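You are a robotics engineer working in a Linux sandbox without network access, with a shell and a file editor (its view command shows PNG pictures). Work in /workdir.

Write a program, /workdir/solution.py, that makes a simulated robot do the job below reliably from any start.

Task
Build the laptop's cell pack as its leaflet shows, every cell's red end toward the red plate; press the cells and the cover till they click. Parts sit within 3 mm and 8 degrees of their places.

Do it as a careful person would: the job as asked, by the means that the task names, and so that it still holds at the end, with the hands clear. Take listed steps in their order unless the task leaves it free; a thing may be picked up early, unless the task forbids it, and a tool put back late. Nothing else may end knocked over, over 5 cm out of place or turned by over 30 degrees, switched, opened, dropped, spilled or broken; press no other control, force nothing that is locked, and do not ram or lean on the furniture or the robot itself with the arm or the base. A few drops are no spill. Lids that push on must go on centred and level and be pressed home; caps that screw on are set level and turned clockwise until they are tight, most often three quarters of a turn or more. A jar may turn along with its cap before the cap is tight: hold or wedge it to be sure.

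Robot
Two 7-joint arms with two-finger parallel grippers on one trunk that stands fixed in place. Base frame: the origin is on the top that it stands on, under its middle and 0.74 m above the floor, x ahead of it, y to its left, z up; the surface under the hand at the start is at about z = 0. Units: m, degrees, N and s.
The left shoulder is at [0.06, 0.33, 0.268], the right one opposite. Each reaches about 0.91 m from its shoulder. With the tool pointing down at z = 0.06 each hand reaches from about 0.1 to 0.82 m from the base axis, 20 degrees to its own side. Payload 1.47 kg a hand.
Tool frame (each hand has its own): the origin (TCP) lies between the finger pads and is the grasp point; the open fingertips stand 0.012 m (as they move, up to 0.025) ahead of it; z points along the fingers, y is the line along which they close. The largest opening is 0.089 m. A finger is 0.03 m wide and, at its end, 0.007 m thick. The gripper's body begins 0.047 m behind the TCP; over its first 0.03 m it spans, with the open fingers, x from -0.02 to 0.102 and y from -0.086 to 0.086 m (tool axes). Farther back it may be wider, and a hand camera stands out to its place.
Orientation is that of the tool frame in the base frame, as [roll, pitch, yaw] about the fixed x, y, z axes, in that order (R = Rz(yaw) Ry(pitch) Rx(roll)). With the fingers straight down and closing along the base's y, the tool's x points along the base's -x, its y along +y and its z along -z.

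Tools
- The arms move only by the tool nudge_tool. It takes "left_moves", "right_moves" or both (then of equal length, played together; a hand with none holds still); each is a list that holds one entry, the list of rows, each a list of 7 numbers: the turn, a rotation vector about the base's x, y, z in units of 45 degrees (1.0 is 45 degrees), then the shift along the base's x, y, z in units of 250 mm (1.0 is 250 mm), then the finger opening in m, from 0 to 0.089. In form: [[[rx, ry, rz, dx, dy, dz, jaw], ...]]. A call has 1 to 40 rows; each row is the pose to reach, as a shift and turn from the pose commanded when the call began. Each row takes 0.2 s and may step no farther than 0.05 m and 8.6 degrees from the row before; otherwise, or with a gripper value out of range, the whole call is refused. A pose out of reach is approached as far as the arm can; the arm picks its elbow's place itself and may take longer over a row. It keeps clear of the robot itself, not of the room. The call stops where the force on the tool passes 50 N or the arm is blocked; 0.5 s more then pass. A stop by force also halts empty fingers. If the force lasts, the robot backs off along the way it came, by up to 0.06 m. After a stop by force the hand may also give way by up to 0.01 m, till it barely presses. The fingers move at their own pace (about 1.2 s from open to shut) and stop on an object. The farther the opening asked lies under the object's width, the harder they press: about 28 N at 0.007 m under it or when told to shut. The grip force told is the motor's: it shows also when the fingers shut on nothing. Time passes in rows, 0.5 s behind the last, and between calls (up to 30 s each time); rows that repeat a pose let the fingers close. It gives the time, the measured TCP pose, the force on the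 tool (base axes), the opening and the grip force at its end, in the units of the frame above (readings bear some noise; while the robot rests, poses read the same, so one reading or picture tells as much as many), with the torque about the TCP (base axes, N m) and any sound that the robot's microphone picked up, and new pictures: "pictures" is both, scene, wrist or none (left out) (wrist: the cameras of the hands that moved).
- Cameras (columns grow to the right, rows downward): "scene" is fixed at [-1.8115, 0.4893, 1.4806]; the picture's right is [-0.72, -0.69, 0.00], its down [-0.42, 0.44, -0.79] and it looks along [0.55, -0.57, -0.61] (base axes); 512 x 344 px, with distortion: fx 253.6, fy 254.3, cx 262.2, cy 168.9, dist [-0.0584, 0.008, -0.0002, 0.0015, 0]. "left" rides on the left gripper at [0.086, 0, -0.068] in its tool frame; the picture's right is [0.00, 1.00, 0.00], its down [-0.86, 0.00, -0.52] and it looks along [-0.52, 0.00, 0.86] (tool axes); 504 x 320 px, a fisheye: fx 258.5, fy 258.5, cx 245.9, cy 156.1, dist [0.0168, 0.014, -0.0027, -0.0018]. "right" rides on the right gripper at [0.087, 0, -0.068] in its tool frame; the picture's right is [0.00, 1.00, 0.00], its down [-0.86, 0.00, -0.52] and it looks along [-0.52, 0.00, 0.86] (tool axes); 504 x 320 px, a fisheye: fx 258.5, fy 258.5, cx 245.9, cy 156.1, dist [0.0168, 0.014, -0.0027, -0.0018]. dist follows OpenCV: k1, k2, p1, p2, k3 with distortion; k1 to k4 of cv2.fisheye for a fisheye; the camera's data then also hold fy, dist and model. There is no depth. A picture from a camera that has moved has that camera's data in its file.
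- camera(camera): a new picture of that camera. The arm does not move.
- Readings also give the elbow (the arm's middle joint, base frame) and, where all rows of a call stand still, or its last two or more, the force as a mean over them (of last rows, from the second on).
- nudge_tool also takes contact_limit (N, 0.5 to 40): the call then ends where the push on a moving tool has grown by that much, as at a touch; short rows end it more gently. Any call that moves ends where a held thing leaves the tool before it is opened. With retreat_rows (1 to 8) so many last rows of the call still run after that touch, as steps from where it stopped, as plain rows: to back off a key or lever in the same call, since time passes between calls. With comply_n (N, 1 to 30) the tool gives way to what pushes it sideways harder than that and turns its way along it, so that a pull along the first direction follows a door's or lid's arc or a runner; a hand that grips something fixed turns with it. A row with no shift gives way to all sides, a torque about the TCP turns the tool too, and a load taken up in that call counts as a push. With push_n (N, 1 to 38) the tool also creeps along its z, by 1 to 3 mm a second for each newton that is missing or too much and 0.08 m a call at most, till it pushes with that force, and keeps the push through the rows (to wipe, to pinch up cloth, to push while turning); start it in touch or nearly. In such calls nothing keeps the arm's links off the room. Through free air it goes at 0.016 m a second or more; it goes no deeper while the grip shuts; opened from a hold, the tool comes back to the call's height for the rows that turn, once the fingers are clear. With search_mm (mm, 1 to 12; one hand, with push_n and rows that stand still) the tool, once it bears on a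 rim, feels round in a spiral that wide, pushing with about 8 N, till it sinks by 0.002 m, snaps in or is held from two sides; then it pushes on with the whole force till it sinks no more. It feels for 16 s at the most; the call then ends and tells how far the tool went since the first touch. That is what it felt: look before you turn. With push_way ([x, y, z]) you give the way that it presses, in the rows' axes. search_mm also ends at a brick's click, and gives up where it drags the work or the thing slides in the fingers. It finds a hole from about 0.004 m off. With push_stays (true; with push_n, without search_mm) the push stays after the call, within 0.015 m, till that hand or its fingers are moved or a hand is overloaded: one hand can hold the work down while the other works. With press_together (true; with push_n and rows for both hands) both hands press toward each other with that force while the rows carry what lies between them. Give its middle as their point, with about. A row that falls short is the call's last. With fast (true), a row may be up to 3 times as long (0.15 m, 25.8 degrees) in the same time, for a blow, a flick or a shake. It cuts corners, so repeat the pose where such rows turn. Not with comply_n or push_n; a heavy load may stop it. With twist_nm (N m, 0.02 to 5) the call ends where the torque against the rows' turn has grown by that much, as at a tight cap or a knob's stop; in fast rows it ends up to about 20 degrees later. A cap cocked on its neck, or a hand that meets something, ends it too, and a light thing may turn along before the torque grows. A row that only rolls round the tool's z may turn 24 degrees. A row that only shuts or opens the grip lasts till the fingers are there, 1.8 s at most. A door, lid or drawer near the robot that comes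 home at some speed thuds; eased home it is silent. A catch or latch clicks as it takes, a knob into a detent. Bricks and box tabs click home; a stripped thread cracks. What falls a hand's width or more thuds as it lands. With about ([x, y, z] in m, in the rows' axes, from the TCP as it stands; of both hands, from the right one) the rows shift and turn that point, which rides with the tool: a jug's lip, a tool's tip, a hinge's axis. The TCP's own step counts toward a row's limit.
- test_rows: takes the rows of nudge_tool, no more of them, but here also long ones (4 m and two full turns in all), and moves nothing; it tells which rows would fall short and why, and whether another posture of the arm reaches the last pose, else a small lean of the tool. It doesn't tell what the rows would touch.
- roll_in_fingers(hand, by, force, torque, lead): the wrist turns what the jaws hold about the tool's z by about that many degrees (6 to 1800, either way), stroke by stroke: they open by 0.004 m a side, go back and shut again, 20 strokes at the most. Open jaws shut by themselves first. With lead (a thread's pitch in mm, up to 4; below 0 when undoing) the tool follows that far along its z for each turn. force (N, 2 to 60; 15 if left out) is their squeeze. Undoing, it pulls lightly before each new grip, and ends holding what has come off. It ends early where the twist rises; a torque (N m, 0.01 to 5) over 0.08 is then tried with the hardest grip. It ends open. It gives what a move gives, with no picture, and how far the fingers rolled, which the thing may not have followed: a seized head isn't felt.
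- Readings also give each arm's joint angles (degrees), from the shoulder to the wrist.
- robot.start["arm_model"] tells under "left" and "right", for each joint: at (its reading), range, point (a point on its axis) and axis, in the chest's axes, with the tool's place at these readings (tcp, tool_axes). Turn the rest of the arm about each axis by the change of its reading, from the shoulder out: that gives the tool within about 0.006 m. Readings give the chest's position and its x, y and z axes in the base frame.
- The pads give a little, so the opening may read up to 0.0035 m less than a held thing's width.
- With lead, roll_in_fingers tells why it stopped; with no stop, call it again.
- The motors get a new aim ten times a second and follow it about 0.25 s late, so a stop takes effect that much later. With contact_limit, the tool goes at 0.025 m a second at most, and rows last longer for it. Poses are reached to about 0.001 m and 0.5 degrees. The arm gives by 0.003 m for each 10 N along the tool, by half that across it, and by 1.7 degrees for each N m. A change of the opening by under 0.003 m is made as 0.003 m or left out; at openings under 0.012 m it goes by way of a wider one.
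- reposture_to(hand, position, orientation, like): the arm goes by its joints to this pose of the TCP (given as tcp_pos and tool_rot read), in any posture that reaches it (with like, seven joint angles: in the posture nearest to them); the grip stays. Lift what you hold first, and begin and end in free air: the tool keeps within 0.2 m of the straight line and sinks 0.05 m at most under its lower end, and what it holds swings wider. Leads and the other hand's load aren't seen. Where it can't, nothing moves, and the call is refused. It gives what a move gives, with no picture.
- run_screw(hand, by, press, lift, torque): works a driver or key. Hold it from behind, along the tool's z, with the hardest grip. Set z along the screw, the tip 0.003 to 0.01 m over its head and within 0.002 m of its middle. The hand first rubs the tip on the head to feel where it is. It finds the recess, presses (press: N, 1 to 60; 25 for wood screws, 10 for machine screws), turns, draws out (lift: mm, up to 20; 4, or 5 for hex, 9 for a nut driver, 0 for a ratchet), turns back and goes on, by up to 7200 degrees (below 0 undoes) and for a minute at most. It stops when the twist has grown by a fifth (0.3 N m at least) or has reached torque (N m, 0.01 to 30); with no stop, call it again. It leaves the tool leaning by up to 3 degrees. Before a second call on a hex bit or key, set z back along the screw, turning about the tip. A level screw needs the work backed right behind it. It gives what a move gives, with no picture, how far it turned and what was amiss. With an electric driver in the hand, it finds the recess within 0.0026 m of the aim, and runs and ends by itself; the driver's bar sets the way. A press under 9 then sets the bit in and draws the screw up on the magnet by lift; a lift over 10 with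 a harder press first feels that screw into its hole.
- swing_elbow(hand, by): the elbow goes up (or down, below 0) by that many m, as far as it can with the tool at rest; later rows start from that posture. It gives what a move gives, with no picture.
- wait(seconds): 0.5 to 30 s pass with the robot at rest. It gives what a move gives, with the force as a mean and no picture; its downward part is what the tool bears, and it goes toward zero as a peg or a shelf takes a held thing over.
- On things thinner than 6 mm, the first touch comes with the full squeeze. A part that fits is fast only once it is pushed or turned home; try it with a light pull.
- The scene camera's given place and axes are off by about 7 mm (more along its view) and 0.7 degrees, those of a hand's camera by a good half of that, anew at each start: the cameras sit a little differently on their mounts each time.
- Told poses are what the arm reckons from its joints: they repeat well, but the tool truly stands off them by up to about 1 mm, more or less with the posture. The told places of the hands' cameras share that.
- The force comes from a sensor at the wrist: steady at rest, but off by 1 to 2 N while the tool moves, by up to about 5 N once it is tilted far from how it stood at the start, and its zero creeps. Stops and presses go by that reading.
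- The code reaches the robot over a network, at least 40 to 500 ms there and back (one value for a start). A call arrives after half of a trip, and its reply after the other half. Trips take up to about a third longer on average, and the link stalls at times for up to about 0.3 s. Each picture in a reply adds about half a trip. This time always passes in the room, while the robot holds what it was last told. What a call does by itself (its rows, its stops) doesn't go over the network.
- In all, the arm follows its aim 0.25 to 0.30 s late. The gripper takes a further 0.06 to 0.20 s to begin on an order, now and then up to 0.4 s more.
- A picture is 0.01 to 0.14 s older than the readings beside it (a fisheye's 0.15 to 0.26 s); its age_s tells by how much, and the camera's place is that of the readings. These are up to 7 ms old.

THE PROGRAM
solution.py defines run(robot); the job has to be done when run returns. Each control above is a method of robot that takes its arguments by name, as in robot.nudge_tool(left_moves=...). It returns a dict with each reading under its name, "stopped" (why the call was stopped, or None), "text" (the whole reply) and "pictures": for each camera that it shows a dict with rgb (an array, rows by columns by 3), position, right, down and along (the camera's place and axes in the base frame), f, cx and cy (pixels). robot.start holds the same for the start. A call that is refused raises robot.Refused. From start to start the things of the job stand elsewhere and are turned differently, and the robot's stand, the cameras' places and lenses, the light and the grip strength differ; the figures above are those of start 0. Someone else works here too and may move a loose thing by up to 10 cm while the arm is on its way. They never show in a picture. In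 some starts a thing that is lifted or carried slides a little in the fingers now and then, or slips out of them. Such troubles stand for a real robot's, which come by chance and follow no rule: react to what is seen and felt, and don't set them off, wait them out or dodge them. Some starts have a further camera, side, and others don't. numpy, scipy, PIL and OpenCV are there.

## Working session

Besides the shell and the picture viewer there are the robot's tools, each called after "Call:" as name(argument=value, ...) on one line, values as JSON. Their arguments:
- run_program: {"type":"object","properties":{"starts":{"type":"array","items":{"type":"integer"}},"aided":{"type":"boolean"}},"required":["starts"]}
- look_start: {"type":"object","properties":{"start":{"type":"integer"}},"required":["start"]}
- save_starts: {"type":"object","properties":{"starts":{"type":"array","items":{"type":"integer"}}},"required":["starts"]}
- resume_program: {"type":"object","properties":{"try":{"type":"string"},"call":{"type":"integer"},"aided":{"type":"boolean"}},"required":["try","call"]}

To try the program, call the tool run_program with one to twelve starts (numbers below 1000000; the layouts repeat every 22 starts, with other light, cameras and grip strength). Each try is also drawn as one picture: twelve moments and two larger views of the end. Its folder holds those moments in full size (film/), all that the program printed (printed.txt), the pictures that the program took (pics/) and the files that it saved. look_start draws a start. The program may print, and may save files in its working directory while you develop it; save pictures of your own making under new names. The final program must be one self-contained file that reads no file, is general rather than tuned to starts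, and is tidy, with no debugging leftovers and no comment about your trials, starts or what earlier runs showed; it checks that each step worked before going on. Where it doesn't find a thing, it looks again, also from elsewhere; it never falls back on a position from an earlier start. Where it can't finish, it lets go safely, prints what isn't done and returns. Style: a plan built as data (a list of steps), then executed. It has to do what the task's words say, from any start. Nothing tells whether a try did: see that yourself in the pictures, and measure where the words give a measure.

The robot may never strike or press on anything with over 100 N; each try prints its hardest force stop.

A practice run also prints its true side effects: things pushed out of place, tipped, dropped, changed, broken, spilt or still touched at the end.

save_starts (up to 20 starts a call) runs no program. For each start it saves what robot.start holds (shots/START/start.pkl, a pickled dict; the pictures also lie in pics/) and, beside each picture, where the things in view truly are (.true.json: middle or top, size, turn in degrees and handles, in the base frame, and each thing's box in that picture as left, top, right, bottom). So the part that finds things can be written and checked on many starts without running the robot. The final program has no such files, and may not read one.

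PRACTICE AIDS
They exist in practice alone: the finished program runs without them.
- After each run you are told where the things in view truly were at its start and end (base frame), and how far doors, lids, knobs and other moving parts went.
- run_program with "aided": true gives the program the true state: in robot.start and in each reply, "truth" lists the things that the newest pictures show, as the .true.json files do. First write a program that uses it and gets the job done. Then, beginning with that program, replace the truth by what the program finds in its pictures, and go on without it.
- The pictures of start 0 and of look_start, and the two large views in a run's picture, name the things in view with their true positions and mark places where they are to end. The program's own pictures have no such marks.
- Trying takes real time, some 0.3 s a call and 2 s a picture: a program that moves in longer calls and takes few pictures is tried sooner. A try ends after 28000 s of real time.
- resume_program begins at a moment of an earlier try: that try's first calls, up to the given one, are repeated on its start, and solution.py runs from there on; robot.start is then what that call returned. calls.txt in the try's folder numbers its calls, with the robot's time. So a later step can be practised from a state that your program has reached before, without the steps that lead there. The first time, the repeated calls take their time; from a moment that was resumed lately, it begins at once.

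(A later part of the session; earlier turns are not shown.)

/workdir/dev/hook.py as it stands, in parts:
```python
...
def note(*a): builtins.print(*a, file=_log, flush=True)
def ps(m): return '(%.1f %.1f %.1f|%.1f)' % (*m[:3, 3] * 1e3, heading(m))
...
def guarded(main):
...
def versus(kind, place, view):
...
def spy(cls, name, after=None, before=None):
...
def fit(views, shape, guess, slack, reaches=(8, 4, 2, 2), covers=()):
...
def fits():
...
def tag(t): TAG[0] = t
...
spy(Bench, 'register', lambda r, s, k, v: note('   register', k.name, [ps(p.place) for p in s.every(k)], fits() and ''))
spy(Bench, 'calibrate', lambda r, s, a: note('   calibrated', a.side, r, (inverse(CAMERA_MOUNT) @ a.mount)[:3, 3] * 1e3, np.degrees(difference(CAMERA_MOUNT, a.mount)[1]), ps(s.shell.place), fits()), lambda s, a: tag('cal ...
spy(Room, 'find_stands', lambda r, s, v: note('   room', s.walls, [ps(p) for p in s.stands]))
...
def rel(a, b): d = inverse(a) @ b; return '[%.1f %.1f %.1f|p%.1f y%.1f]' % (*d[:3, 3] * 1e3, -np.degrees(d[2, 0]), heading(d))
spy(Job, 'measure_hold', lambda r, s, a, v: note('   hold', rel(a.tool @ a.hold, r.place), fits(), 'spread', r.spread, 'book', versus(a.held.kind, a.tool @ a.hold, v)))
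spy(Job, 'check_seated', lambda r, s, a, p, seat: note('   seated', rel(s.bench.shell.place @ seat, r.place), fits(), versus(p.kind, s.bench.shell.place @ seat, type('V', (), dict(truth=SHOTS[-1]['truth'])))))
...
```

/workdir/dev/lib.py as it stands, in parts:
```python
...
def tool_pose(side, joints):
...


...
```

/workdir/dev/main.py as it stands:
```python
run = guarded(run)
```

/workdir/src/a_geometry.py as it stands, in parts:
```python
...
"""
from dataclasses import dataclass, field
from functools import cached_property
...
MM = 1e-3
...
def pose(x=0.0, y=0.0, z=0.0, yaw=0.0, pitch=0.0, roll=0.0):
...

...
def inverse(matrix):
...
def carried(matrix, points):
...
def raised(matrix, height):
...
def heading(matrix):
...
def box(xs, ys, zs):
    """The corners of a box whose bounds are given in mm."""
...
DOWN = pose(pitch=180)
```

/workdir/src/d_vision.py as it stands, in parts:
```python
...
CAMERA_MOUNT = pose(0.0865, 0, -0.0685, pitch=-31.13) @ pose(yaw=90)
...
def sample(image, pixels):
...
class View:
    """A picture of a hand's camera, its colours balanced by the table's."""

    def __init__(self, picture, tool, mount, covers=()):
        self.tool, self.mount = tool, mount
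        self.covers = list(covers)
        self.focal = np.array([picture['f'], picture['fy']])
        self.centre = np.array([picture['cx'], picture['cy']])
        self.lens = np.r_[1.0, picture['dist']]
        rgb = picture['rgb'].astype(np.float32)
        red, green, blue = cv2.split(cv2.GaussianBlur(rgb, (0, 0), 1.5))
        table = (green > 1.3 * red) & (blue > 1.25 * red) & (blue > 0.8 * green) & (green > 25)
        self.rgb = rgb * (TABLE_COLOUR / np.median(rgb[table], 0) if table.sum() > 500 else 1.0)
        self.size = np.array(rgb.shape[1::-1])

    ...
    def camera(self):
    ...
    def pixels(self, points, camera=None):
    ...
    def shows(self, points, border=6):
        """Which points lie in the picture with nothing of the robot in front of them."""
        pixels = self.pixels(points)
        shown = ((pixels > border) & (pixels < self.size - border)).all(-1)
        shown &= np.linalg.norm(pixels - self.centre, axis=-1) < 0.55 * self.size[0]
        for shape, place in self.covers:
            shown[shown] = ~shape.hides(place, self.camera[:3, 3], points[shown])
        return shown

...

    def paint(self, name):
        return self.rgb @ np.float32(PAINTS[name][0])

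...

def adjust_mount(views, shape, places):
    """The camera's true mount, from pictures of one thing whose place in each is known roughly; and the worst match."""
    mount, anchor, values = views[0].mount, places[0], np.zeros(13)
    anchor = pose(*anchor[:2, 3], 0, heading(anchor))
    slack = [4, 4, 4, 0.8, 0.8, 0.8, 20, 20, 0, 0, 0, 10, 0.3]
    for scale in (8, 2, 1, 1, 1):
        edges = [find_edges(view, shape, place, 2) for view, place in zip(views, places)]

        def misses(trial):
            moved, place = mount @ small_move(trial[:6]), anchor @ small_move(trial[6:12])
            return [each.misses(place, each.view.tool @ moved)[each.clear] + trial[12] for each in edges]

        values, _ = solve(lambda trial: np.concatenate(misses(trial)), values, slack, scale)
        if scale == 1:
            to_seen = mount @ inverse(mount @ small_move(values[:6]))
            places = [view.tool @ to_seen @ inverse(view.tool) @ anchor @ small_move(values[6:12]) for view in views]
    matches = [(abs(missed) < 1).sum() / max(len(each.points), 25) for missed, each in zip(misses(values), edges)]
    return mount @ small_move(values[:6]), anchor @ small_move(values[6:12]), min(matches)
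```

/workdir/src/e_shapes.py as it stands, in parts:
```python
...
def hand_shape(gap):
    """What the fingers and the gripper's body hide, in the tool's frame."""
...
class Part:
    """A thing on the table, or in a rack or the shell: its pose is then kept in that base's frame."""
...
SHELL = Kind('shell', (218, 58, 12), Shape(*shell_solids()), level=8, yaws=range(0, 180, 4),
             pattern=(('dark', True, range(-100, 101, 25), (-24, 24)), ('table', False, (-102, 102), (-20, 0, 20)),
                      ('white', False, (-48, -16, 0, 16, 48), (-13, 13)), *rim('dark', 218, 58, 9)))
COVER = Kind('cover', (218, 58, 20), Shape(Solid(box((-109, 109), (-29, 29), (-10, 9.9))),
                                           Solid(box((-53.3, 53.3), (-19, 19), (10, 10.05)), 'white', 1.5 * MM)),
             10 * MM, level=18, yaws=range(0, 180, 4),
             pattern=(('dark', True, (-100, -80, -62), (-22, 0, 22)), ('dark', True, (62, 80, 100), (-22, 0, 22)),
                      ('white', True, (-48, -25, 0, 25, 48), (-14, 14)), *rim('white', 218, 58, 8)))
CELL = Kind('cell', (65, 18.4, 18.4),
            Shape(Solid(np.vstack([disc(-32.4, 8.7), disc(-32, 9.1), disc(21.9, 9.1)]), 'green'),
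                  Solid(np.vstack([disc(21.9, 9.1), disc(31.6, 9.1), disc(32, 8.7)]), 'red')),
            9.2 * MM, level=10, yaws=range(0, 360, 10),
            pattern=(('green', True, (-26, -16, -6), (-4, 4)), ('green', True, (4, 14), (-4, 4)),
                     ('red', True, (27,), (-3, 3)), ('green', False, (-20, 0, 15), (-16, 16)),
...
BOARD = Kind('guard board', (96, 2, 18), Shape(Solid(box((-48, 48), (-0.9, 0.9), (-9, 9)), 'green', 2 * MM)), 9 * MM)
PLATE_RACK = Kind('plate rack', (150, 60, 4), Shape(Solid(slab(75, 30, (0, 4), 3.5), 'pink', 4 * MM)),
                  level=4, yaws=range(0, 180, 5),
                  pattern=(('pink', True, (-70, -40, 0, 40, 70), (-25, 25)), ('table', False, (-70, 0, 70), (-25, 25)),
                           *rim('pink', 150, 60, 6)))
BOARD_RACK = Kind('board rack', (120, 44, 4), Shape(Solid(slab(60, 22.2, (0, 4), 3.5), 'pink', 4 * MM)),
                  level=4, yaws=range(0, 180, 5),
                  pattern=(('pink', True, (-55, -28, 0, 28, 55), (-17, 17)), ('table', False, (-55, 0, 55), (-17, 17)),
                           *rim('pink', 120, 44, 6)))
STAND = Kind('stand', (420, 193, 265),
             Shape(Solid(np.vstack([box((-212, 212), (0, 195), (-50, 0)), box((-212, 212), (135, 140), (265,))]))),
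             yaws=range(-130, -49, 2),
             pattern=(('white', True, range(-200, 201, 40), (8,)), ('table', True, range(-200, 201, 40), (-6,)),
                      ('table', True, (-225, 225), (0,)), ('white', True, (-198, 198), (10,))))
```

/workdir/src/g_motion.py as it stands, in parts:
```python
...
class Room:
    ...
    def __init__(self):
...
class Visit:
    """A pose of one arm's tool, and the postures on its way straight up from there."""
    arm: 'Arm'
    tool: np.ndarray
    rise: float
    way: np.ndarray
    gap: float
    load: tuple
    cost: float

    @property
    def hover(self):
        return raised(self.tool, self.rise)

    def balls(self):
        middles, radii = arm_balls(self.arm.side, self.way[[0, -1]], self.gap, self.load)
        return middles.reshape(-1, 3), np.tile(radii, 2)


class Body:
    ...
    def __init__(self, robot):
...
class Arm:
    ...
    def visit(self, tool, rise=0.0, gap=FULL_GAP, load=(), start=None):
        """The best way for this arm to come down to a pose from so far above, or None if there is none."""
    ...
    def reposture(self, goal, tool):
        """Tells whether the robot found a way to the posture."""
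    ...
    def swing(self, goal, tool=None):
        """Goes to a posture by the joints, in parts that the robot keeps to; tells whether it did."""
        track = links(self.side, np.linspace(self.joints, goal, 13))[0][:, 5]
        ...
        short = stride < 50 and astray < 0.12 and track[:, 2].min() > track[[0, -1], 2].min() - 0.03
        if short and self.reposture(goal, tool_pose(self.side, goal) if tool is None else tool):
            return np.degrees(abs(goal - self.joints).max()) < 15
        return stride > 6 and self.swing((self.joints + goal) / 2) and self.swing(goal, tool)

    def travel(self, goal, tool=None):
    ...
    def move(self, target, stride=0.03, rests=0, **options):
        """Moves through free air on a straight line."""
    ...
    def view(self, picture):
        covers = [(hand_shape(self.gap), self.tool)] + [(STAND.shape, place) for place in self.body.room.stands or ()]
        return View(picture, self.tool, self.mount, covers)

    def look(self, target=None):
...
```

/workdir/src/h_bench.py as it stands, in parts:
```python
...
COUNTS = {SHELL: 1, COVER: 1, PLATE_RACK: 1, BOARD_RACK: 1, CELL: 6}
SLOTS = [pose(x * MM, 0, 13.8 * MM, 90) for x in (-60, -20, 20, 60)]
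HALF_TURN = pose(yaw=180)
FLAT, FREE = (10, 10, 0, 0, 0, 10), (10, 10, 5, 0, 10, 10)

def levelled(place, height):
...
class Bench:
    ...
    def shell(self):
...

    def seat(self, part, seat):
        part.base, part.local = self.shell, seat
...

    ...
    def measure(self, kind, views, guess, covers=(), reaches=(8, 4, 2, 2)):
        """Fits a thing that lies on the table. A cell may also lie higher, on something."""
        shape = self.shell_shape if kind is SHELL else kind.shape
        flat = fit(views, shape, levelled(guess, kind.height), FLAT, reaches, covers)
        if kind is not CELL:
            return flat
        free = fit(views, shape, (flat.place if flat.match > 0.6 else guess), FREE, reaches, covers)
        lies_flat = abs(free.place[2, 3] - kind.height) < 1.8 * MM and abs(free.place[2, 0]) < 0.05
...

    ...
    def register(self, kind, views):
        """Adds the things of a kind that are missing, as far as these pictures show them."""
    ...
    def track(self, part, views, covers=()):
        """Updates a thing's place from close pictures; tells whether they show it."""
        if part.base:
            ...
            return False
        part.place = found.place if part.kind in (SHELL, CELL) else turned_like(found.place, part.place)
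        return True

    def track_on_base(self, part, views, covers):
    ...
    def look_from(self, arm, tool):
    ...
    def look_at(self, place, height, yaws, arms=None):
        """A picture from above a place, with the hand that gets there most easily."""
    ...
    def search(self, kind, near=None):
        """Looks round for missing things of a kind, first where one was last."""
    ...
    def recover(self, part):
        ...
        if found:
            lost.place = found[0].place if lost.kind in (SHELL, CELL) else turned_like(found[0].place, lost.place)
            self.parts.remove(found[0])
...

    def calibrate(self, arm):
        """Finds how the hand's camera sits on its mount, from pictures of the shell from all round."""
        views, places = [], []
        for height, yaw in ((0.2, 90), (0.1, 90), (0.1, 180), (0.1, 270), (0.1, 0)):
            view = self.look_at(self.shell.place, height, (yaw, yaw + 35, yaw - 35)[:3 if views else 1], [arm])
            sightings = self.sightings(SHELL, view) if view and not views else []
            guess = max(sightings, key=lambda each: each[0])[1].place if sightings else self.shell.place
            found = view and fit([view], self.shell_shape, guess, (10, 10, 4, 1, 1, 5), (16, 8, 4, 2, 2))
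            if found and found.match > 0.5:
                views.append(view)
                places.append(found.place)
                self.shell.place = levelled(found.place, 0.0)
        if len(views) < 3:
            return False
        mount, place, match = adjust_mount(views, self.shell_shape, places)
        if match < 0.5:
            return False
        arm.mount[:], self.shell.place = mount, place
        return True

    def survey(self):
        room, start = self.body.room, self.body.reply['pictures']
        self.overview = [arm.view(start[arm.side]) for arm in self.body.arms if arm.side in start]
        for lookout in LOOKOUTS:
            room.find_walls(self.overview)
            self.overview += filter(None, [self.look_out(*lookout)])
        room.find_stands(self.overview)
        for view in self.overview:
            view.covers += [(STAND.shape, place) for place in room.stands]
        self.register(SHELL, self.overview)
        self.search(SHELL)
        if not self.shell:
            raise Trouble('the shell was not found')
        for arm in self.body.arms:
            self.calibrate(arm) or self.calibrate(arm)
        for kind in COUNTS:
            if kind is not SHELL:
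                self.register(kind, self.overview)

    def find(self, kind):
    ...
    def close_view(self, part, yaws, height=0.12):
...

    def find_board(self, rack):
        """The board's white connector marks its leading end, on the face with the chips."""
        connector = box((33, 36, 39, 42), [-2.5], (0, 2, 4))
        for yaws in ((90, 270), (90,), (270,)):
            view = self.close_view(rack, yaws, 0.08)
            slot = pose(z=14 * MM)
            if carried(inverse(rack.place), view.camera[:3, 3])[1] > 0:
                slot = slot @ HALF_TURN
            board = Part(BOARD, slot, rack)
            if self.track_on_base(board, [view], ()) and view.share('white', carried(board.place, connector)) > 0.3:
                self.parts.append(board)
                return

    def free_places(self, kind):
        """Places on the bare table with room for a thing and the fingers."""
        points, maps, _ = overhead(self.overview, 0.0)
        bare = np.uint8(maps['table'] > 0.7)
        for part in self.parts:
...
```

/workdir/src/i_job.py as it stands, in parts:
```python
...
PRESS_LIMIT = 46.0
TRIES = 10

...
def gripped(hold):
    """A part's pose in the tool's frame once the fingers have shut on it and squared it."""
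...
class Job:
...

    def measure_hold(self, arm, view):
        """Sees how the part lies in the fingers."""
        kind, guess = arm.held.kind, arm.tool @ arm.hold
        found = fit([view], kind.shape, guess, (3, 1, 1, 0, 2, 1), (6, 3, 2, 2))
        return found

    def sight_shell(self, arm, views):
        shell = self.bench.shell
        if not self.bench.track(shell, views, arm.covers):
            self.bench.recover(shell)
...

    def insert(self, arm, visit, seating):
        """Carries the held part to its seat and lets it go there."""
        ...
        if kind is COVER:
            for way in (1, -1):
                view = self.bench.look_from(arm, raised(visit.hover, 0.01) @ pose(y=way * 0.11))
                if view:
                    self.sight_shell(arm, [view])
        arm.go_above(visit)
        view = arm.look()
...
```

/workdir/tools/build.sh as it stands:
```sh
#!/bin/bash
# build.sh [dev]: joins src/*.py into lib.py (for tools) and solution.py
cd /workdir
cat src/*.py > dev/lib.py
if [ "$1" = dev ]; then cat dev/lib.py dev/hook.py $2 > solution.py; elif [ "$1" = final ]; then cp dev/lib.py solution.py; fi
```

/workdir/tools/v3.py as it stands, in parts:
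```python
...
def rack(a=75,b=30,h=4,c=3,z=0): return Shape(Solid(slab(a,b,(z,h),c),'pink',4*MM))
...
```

View /workdir/tmp/m.png

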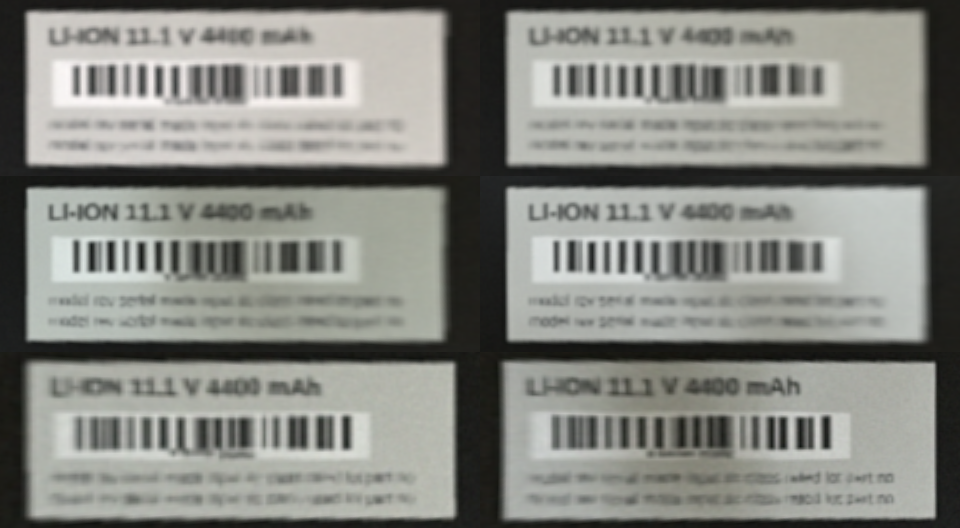

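```bash
cd /workdir && python3 - <<'EOF'
def sub(p,*pairs):
    s=open(p).read()
    for a,b in zip(pairs[::2],pairs[1::2]):
        assert s.count(a)==1,(p,a,s.count(a)); s=s.replace(a,b)
    open(p,'w').write(s)
open('tools/ed.py','w').write('''def sub(p,*pairs):
    s=open(p).read()
    for a,b in zip(pairs[::2],pairs[1::2]):
        assert s.count(a)==1,(p,a,s.count(a)); s=s.replace(a,b)
    open(p,'w').write(s)
def between(p,a,b,new):
    s=open(p).read(); i=s.index(a); j=s.index(b,i) if b else len(s); open(p,'w').write(s[:i]+new+s[j:])
''')
import sys; sys.path.insert(0,'tools')
from ed import *
sub('src/e_shapes.py','box((-53.3, 53.3), (-19, 19), (10, 10.05))','box((-52.3, 52.3), (-19.1, 19.1), (10, 10.05))')
sub('src/d_vision.py','''    def paint(self, name):''','''    def lightness(self, points):
        return sample(self.paint('white'), self.pixels(points)[None]).mean()

    def paint(self, name):''')
sub('src/g_motion.py','''        return stride > 6 and self.swing((self.joints + goal) / 2) and self.swing(goal, tool)
''','''        if stride > 14:
            return self.swing((self.joints + goal) / 2) and self.swing(goal, tool)
        try:
            self.move(tool, 0.02)
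        except Trouble:
            return False
        return True
''','''        if short and self.reposture(goal, tool_pose(self.side, goal) if tool is None else tool):''',
'''        tool = tool_pose(self.side, goal) if tool is None else tool
        if short and self.reposture(goal, tool):''')
sub('src/h_bench.py','''        if kind is not CELL:
            return flat
''','''        if kind is COVER and views[-1].lightness(carried(flat.place, BARCODE)) > views[-1].lightness(
                carried(flat.place @ HALF_TURN, BARCODE)):
            flat.place = flat.place @ HALF_TURN
        if kind is not CELL:
            return flat
''','''found.place if part.kind in (SHELL, CELL) else''','''found.place if part.kind in DIRECTED else''',
'''found[0].place if lost.kind in (SHELL, CELL) else''','''found[0].place if lost.kind in DIRECTED else''',
'''HALF_TURN = pose(yaw=180)
''','''DIRECTED = (SHELL, COVER, CELL)
BARCODE = box(range(-38, 25), (1.5, 3, 4.5), [10])
CONNECTOR = box((33, 36, 39, 42), [-2.5], (1, 3, 5))
HALF_TURN = pose(yaw=180)
''')
between('src/h_bench.py','    def calibrate(self','    def survey(self','''    def calibrate(self, arm):
        """Finds how the hand's camera sits on its mount, on a thing that it can easily look at from all round."""
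        def effort(part):
            visits = [arm.visit(pose(*part.place[:2, 3], 0.1, heading(part.place) + yaw) @ DOWN)
                      for yaw in (0, 90, 180, 270)]
            return sum(min(visit.cost, 6) if visit else 6 for visit in visits) - 4 * (part.kind is SHELL)

        targets = sorted((part for part in self.parts if part.kind is not CELL), key=effort)
        return any(self.calibrate_on(arm, part) for part in targets[:1] + targets)

    def calibrate_on(self, arm, part):
        shape, views, places = self.shape(part.kind), [], []
        for height, yaw in ((0.2, 90), (0.1, 90), (0.1, 180), (0.1, 270), (0.1, 0)):
            view = self.look_at(part.place, height, (yaw, yaw + 35, yaw - 35)[:3 if views else 1], [arm])
            if view and not views:
                self.track(part, [view])
            found = view and fit([view], shape, part.place, (10, 10, 4, 1, 1, 5), (16, 8, 4, 2, 2))
            if found and found.match > 0.5:
                views.append(view)
                places.append(found.place)
                part.place = levelled(found.place, part.kind.height)
        if len(views) < 4:
            return False
        mount, place, match = adjust_mount(views, shape, places, part.place)
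        if match < 0.5:
            return False
        arm.mount[:], part.place = mount, place
        return True

''')
sub('src/d_vision.py','''def adjust_mount(views, shape, places):''','''def adjust_mount(views, shape, places, anchor):''',
'''    mount, anchor, values = views[0].mount, places[0], np.zeros(13)
    anchor = pose(*anchor[:2, 3], 0, heading(anchor))
''','''    mount, values = views[0].mount, np.zeros(13)
''')
sub('src/h_bench.py','''        shape = self.shell_shape if kind is SHELL else kind.shape
        flat =''','''        shape = self.shape(kind)
        flat =''','''    def seat(self, part, seat):''','''    def shape(self, kind):
        return self.shell_shape if kind is SHELL else kind.shape

    def seat(self, part, seat):''','''        self.register(SHELL, self.overview)
        self.search(SHELL)
''','''        for kind in (SHELL, COVER, PLATE_RACK, BOARD_RACK):
            self.register(kind, self.overview)
        self.search(SHELL)
''','''            self.calibrate(arm) or self.calibrate(arm)
        for kind in COUNTS:
            if kind is not SHELL:
                self.register(kind, self.overview)
''','''            self.calibrate(arm)
        self.register(CELL, self.overview)
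''')
between('src/h_bench.py','    def find_board(self','    def free_places','''    def find_board(self, rack):
        """The board's white connector marks its leading end, on the face with the chips."""
        plain = None
        for yaws in ((90, 270), (90,), (270,)):
            view = self.close_view(rack, yaws, 0.08)
            slot = pose(z=14 * MM)
            if carried(inverse(rack.place), view.camera[:3, 3])[1] > 0:
                slot = slot @ HALF_TURN
            board = Part(BOARD, slot, rack)
            if self.track_on_base(board, [view], ()):
                ends = [view.lightness(carried(board.place, CONNECTOR * [way, 1, 1])) for way in (1, -1)]
                if ends[0] > 1.45 * ends[1]:
                    return self.parts.append(board)
                plain = Part(BOARD, board.local @ HALF_TURN, rack)
        self.parts += filter(None, [plain])

''')
between('src/i_job.py','    def measure_hold(','    def sight_shell','''    def measure_hold(self, arm, view):
        """Sees how the part lies in the fingers."""
        kind, guess = arm.held.kind, arm.tool @ arm.hold
        found = fit([view], kind.shape, guess, (3, 1, 1, 0, 2, 1), (6, 3, 2, 2))
        if found.match > 0.6 and kind in (CELL, COVER):
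            arm.hold = gripped(inverse(arm.tool) @ found.place)
        return found

''')
sub('src/i_job.py','''            for way in (1, -1):
                view = self.bench.look_from(arm, raised(visit.hover, 0.01) @ pose(y=way * 0.11))
                if view:
                    self.sight_shell(arm, [view])
''','''            views = [self.bench.look_from(arm, raised(visit.hover, 0.01) @ pose(y=way * 0.11)) for way in (1, -1)]
            if any(views):
                self.sight_shell(arm, list(filter(None, views)))
''','''if not self.bench.track(shell, views, arm.covers):''','''if not self.bench.track(shell, views):''')
sub('src/g_motion.py','''        covers = [(hand_shape(self.gap), self.tool)] + [(STAND.shape, place) for place in self.body.room.stands or ()]
        return View(picture, self.tool, self.mount, covers)''','''        covers = [(hand_shape(self.gap), self.tool)] + [(STAND.shape, place) for place in self.body.room.stands or ()]
        load = [(self.held.kind.shape, self.tool @ self.hold)] if self.held else []
        return View(picture, self.tool, self.mount, covers, load)''','''    @property
    def covers(self):
        return [(self.held.kind.shape, self.tool @ self.hold)] if self.held else []

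''','')
sub('src/d_vision.py','''    def __init__(self, picture, tool, mount, covers=()):
        self.tool, self.mount = tool, mount
        self.covers = list(covers)
''','''    def __init__(self, picture, tool, mount, covers=(), load=()):
        self.tool, self.mount = tool, mount
        self.covers, self.load = list(covers), list(load)
''','''        for shape, place in self.covers:
''','''        for shape, place in self.covers + self.load:
''')
sub('src/i_job.py','''        found = fit([view], kind.shape, guess, (3, 1, 1, 0, 2, 1), (6, 3, 2, 2))
''','''        bare = copy(view)
        bare.load = []
        found = fit([bare], kind.shape, guess, (3, 1, 1, 0, 2, 1), (6, 3, 2, 2))
''')
sub('src/a_geometry.py','from dataclasses import','from copy import copy\nfrom dataclasses import')
sub('dev/hook.py',"""spy(Job, 'measure_hold', lambda r, s, a, v: note('   hold', rel(a.tool @ a.hold, r.place), fits(), 'spread', r.spread, 'book', versus(a.held.kind, a.tool @ a.hold, v)))""",
"""OLD = [0]
spy(Job, 'measure_hold', lambda r, s, a, v: note('   hold', a.held.kind.name, rel(OLD[0], r.place), fits(), 'book', versus(a.held.kind, a.tool @ a.hold, v)), lambda s, a, v: OLD.__setitem__(0, a.tool @ a.hold))""",
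"""spy(Bench, 'calibrate', lambda r, s, a: note('   calibrated', a.side, r,""","""spy(Bench, 'calibrate_on', lambda r, s, a, p: note('   calibrated', a.side, p.kind.name, r,""",
"""ps(s.shell.place), fits()), lambda s, a: tag('cal'))""","""ps(p.place), fits()), lambda s, a, p: tag('cal'))""")
EOF
cat > dev/exp7.py <<'EOF'

def main(robot):
    job = Job(robot); b = job.bench
    b.calibrate = lambda arm: None
    b.survey()
    for arm in job.body.arms:
        for part in [p for p in b.parts if p.kind is not CELL]:
            arm.mount[:] = CAMERA_MOUNT
            b.calibrate_on(arm, part)
run = guarded(main)
EOF
tools/build.sh dev dev/exp7.py
```

```text
(no output)
```

Call:
run_program(starts=[17,2], aided=true)

```text
start 17: the program ran to its end; ended at 222 s after 104 calls; force stops 0; side effects: none; picture: runs/020_start17/film.png
truly, at the start (base frame, m): lower battery shell middle [0.269, -0.082, 0.006], turned -92.0 degrees; black contact plate middle [0.402, 0.12, 0.014], turned -94.0 degrees; white contact plate middle [0.408, 0.2, 0.014], turned -94.0 degrees; white contact plate middle [0.4, 0.08, 0.014], turned -94.0 degrees; red contact plate middle [0.405, 0.16, 0.014], turned -94.0 degrees; green guard board middle [0.351, -0.308, 0.014], turned -96.0 degrees; green lithium cell middle [0.225, 0.291, 0.009], turned 100.0 degrees; green lithium cell middle [0.281, 0.311, 0.009], turned 120.0 degrees; green lithium cell middle [0.154, 0.094, 0.013], turned 172.0 degrees; green lithium cell middle [0.442, -0.16, 0.009], turned 74.0 degrees; green lithium cell middle [0.162, -0.015, 0.009], turned 48.0 degrees; green lithium cell middle [0.506, -0.256, 0.009], turned 93.0 degrees; battery cover middle [0.363, -0.086,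 0.01], turned -91.0 degrees; pink plate rack middle [0.404, 0.14, 0.006], turned -94.0 degrees; battery leaflet middle [0.632, 0.032, 0.133], turned -101.0 degrees; pink board rack middle [0.351, -0.308, 0.006], turned -96.0 degrees
truly, at the end (base frame, m): lower battery shell middle [0.269, -0.082, 0.006], turned -92.0 degrees; black contact plate middle [0.402, 0.12, 0.014], turned -94.0 degrees; white contact plate middle [0.408, 0.2, 0.014], turned -94.0 degrees; white contact plate middle [0.4, 0.08, 0.014], turned -94.0 degrees; red contact plate middle [0.405, 0.16, 0.014], turned -94.0 degrees; green guard board middle [0.351, -0.308, 0.014], turned -96.0 degrees; green lithium cell middle [0.225, 0.291, 0.009], turned 100.0 degrees; green lithium cell middle [0.281, 0.311, 0.009], turned 120.0 degrees; green lithium cell middle [0.154, 0.094, 0.013], turned 172.0 degrees; green lithium cell middle [0.442, -0.16, 0.009], turned 74.0 degrees; green lithium cell middle [0.162, -0.015, 0.009], turned 48.0 degrees; green lithium cell middle [0.506, -0.256, 0.009], turned 93.0 degrees; battery cover middle [0.363, -0.086, 0.01], turned -91.0 degrees; pink board rack middle [0.351, -0.308, 0.006], turned -96.0 degrees; letter y keycap middle [0.326, -0.452, 0.006], turned 80.0 degrees; pink cell rest middle [0.258, -0.29, 0.004], turned -90.0 degrees

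start 2: the program ran to its end; ended at 188 s after 90 calls; force stops 0; side effects: none; picture: runs/020_start2/film.png
truly, at the start (base frame, m): lower battery shell middle [0.213, 0.35, 0.006], turned -98.0 degrees; black contact plate middle [0.358, 0.498, 0.014], turned -87.0 degrees; white contact plate middle [0.354, 0.578, 0.014], turned -87.0 degrees; white contact plate middle [0.36, 0.458, 0.014], turned -87.0 degrees; red contact plate middle [0.356, 0.538, 0.014], turned -87.0 degrees; green guard board middle [0.354, 0.102, 0.014], turned -98.0 degrees; green lithium cell middle [0.17, 0.54, 0.009], turned -18.0 degrees; green lithium cell middle [0.457, 0.525, 0.009], turned -18.0 degrees; green lithium cell middle [0.481, 0.331, 0.009], turned -65.0 degrees; green lithium cell middle [0.337, 0.224, 0.009], turned 17.0 degrees; green lithium cell middle [0.143, 0.151, 0.009], turned -124.0 degrees; green lithium cell middle [0.226, 0.229, 0.009], turned -5.0 degrees; battery cover middle [0.466, 0.07, 0.01], turned -94.0 degrees; pink plate rack middle [0.357, 0.518, 0.006], turned -87.0 degrees; pink cell rest middle [0.258, 0.55, 0.004], turned -90.0 degrees; pink board rack middle [0.354, 0.102, 0.006], turned -98.0 degrees
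truly, at the end (base frame, m): lower battery shell middle [0.213, 0.35, 0.006], turned -98.0 degrees; black contact plate middle [0.358, 0.498, 0.014], turned -87.0 degrees; white contact plate middle [0.36, 0.458, 0.014], turned -87.0 degrees; red contact plate middle [0.356, 0.538, 0.014], turned -87.0 degrees; green guard board middle [0.354, 0.102, 0.014], turned -98.0 degrees; green lithium cell middle [0.17, 0.54, 0.009], turned -18.0 degrees; green lithium cell middle [0.457, 0.525, 0.009], turned -18.0 degrees; green lithium cell middle [0.481, 0.331, 0.009], turned -65.0 degrees; green lithium cell middle [0.337, 0.224, 0.009], turned 17.0 degrees; green lithium cell middle [0.143, 0.151, 0.009], turned -124.0 degrees; green lithium cell middle [0.226, 0.229, 0.009], turned -5.0 degrees; battery cover middle [0.466, 0.07, 0.01], turned -94.0 degrees; pink board rack middle [0.354, 0.102, 0.006], turned -98.0 degrees; pink cell rest middle [0.263, 0.109, 0.004], turned -90.0 degrees; letter y keycap middle [0.326, -0.052, 0.006], turned 80.0 degrees; letter m keycap middle [0.274, -0.052, 0.006], turned -105.0 degrees
```

```bash
cd /workdir; grep -h 'calibr\|TROUB\|Error' runs/020_*/log.txt | cut -c1-170
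```

```text
   calibrated left shell True [-1.17  0.25  0.86] [-0.51 -0.12 -0.3 ] (268.9 -82.1 0.0|-91.7) 0.87/395 0.89/395 0.85/408 0.97/359 0.97/368
   calibrated left cover True [-1.14  0.49 -0.53] [-0.4  -0.07 -0.5 ] (363.4 -86.5 10.0|-91.2) 1.00/192 1.00/122 1.00/192 1.00/192 1.00/162
   calibrated left plate rack True [-0.76 -0.34  1.35] [-0.44 -0.21 -0.27] (404.0 139.5 0.0|86.0) 0.98/110 0.95/110 0.95/110 0.85/110 0.91/110
   calibrated left board rack True [-0.35 -0.06  1.14] [-0.22 -0.11 -0.42] (351.0 -308.6 0.0|83.9) 1.00/88 1.00/88 1.00/88 0.99/88 1.00/88
   calibrated right shell True [-3.67  0.23 -2.83] [ 0.22 -0.72 -0.27] (268.5 -81.8 0.0|-91.7) 0.82/410 0.85/315 0.89/368 0.87/329 0.90/386
   calibrated right cover True [-2.53  0.63 -3.26] [ 0.47 -0.65 -0.23] (363.0 -86.4 10.0|-91.4) 1.00/192 1.00/122 1.00/172 1.00/192 1.00/192
   calibrated right plate rack True [-3.03 -0.54 -2.18] [ 0.36 -0.87 -0.27] (403.6 139.5 0.0|86.1) 1.00/110 0.96/110 0.93/110 0.95/110 0.88/110
   calibrated right board rack True [-2.24  0.56 -1.23] [ 0.48 -0.52 -0.04] (350.7 -308.4 0.0|83.5) 1.00/88 1.00/88 1.00/88 1.00/88 1.00/88
   calibrated left shell False [-0. -0.  0.] [0. 0. 0.] (213.2 352.9 0.0|-97.9) 0.89/324 0.92/275 0.93/368
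   calibrated left cover True [1.91 1.37 2.58] [-0.6   0.02  0.58] (466.2 70.7 10.0|-94.2) 1.00/192 1.00/122 1.00/192 1.00/192 1.00/192
   calibrated left plate rack True [1.74 0.72 4.47] [-0.42  0.01  0.27] (356.9 518.1 0.0|93.3) 0.96/110 0.96/110 0.90/110 0.95/110 0.86/110
   calibrated left board rack True [1.89 0.84 4.92] [-0.52  0.02  0.51] (354.3 102.3 0.0|82.2) 1.00/88 1.00/88 0.99/88 1.00/88 1.00/88
   calibrated right shell False [-0. -0.  0.] [0. 0. 0.] (212.8 350.1 0.0|-98.6) 0.89/369 0.90/314 0.90/389
   calibrated right cover True [-0.07 -1.23  0.98] [-0.31  0.3   0.02] (466.7 70.5 10.0|-94.4) 1.00/192 1.00/192 1.00/192 1.00/192 1.00/192
   calibrated right plate rack False [-0. -0.  0.] [0. 0. 0.] (356.9 518.1 0.0|93.3) 
   calibrated right board rack True [ 0.11 -1.31  3.35] [-0.29  0.43  0.01] (354.8 102.3 0.0|81.9) 1.00/88 1.00/88 1.00/88 0.99/88 1.00/88
```

```bash
cd /workdir && sed -i 's/box((-52.3, 52.3), (-19.1, 19.1)/box((-52.6, 52.6), (-19.2, 19.2)/' src/e_shapes.py && sed -i 's/^TRIES = 10/TRIES = 5/' src/i_job.py && tools/build.sh dev dev/main.py
```

```text
(no output)
```

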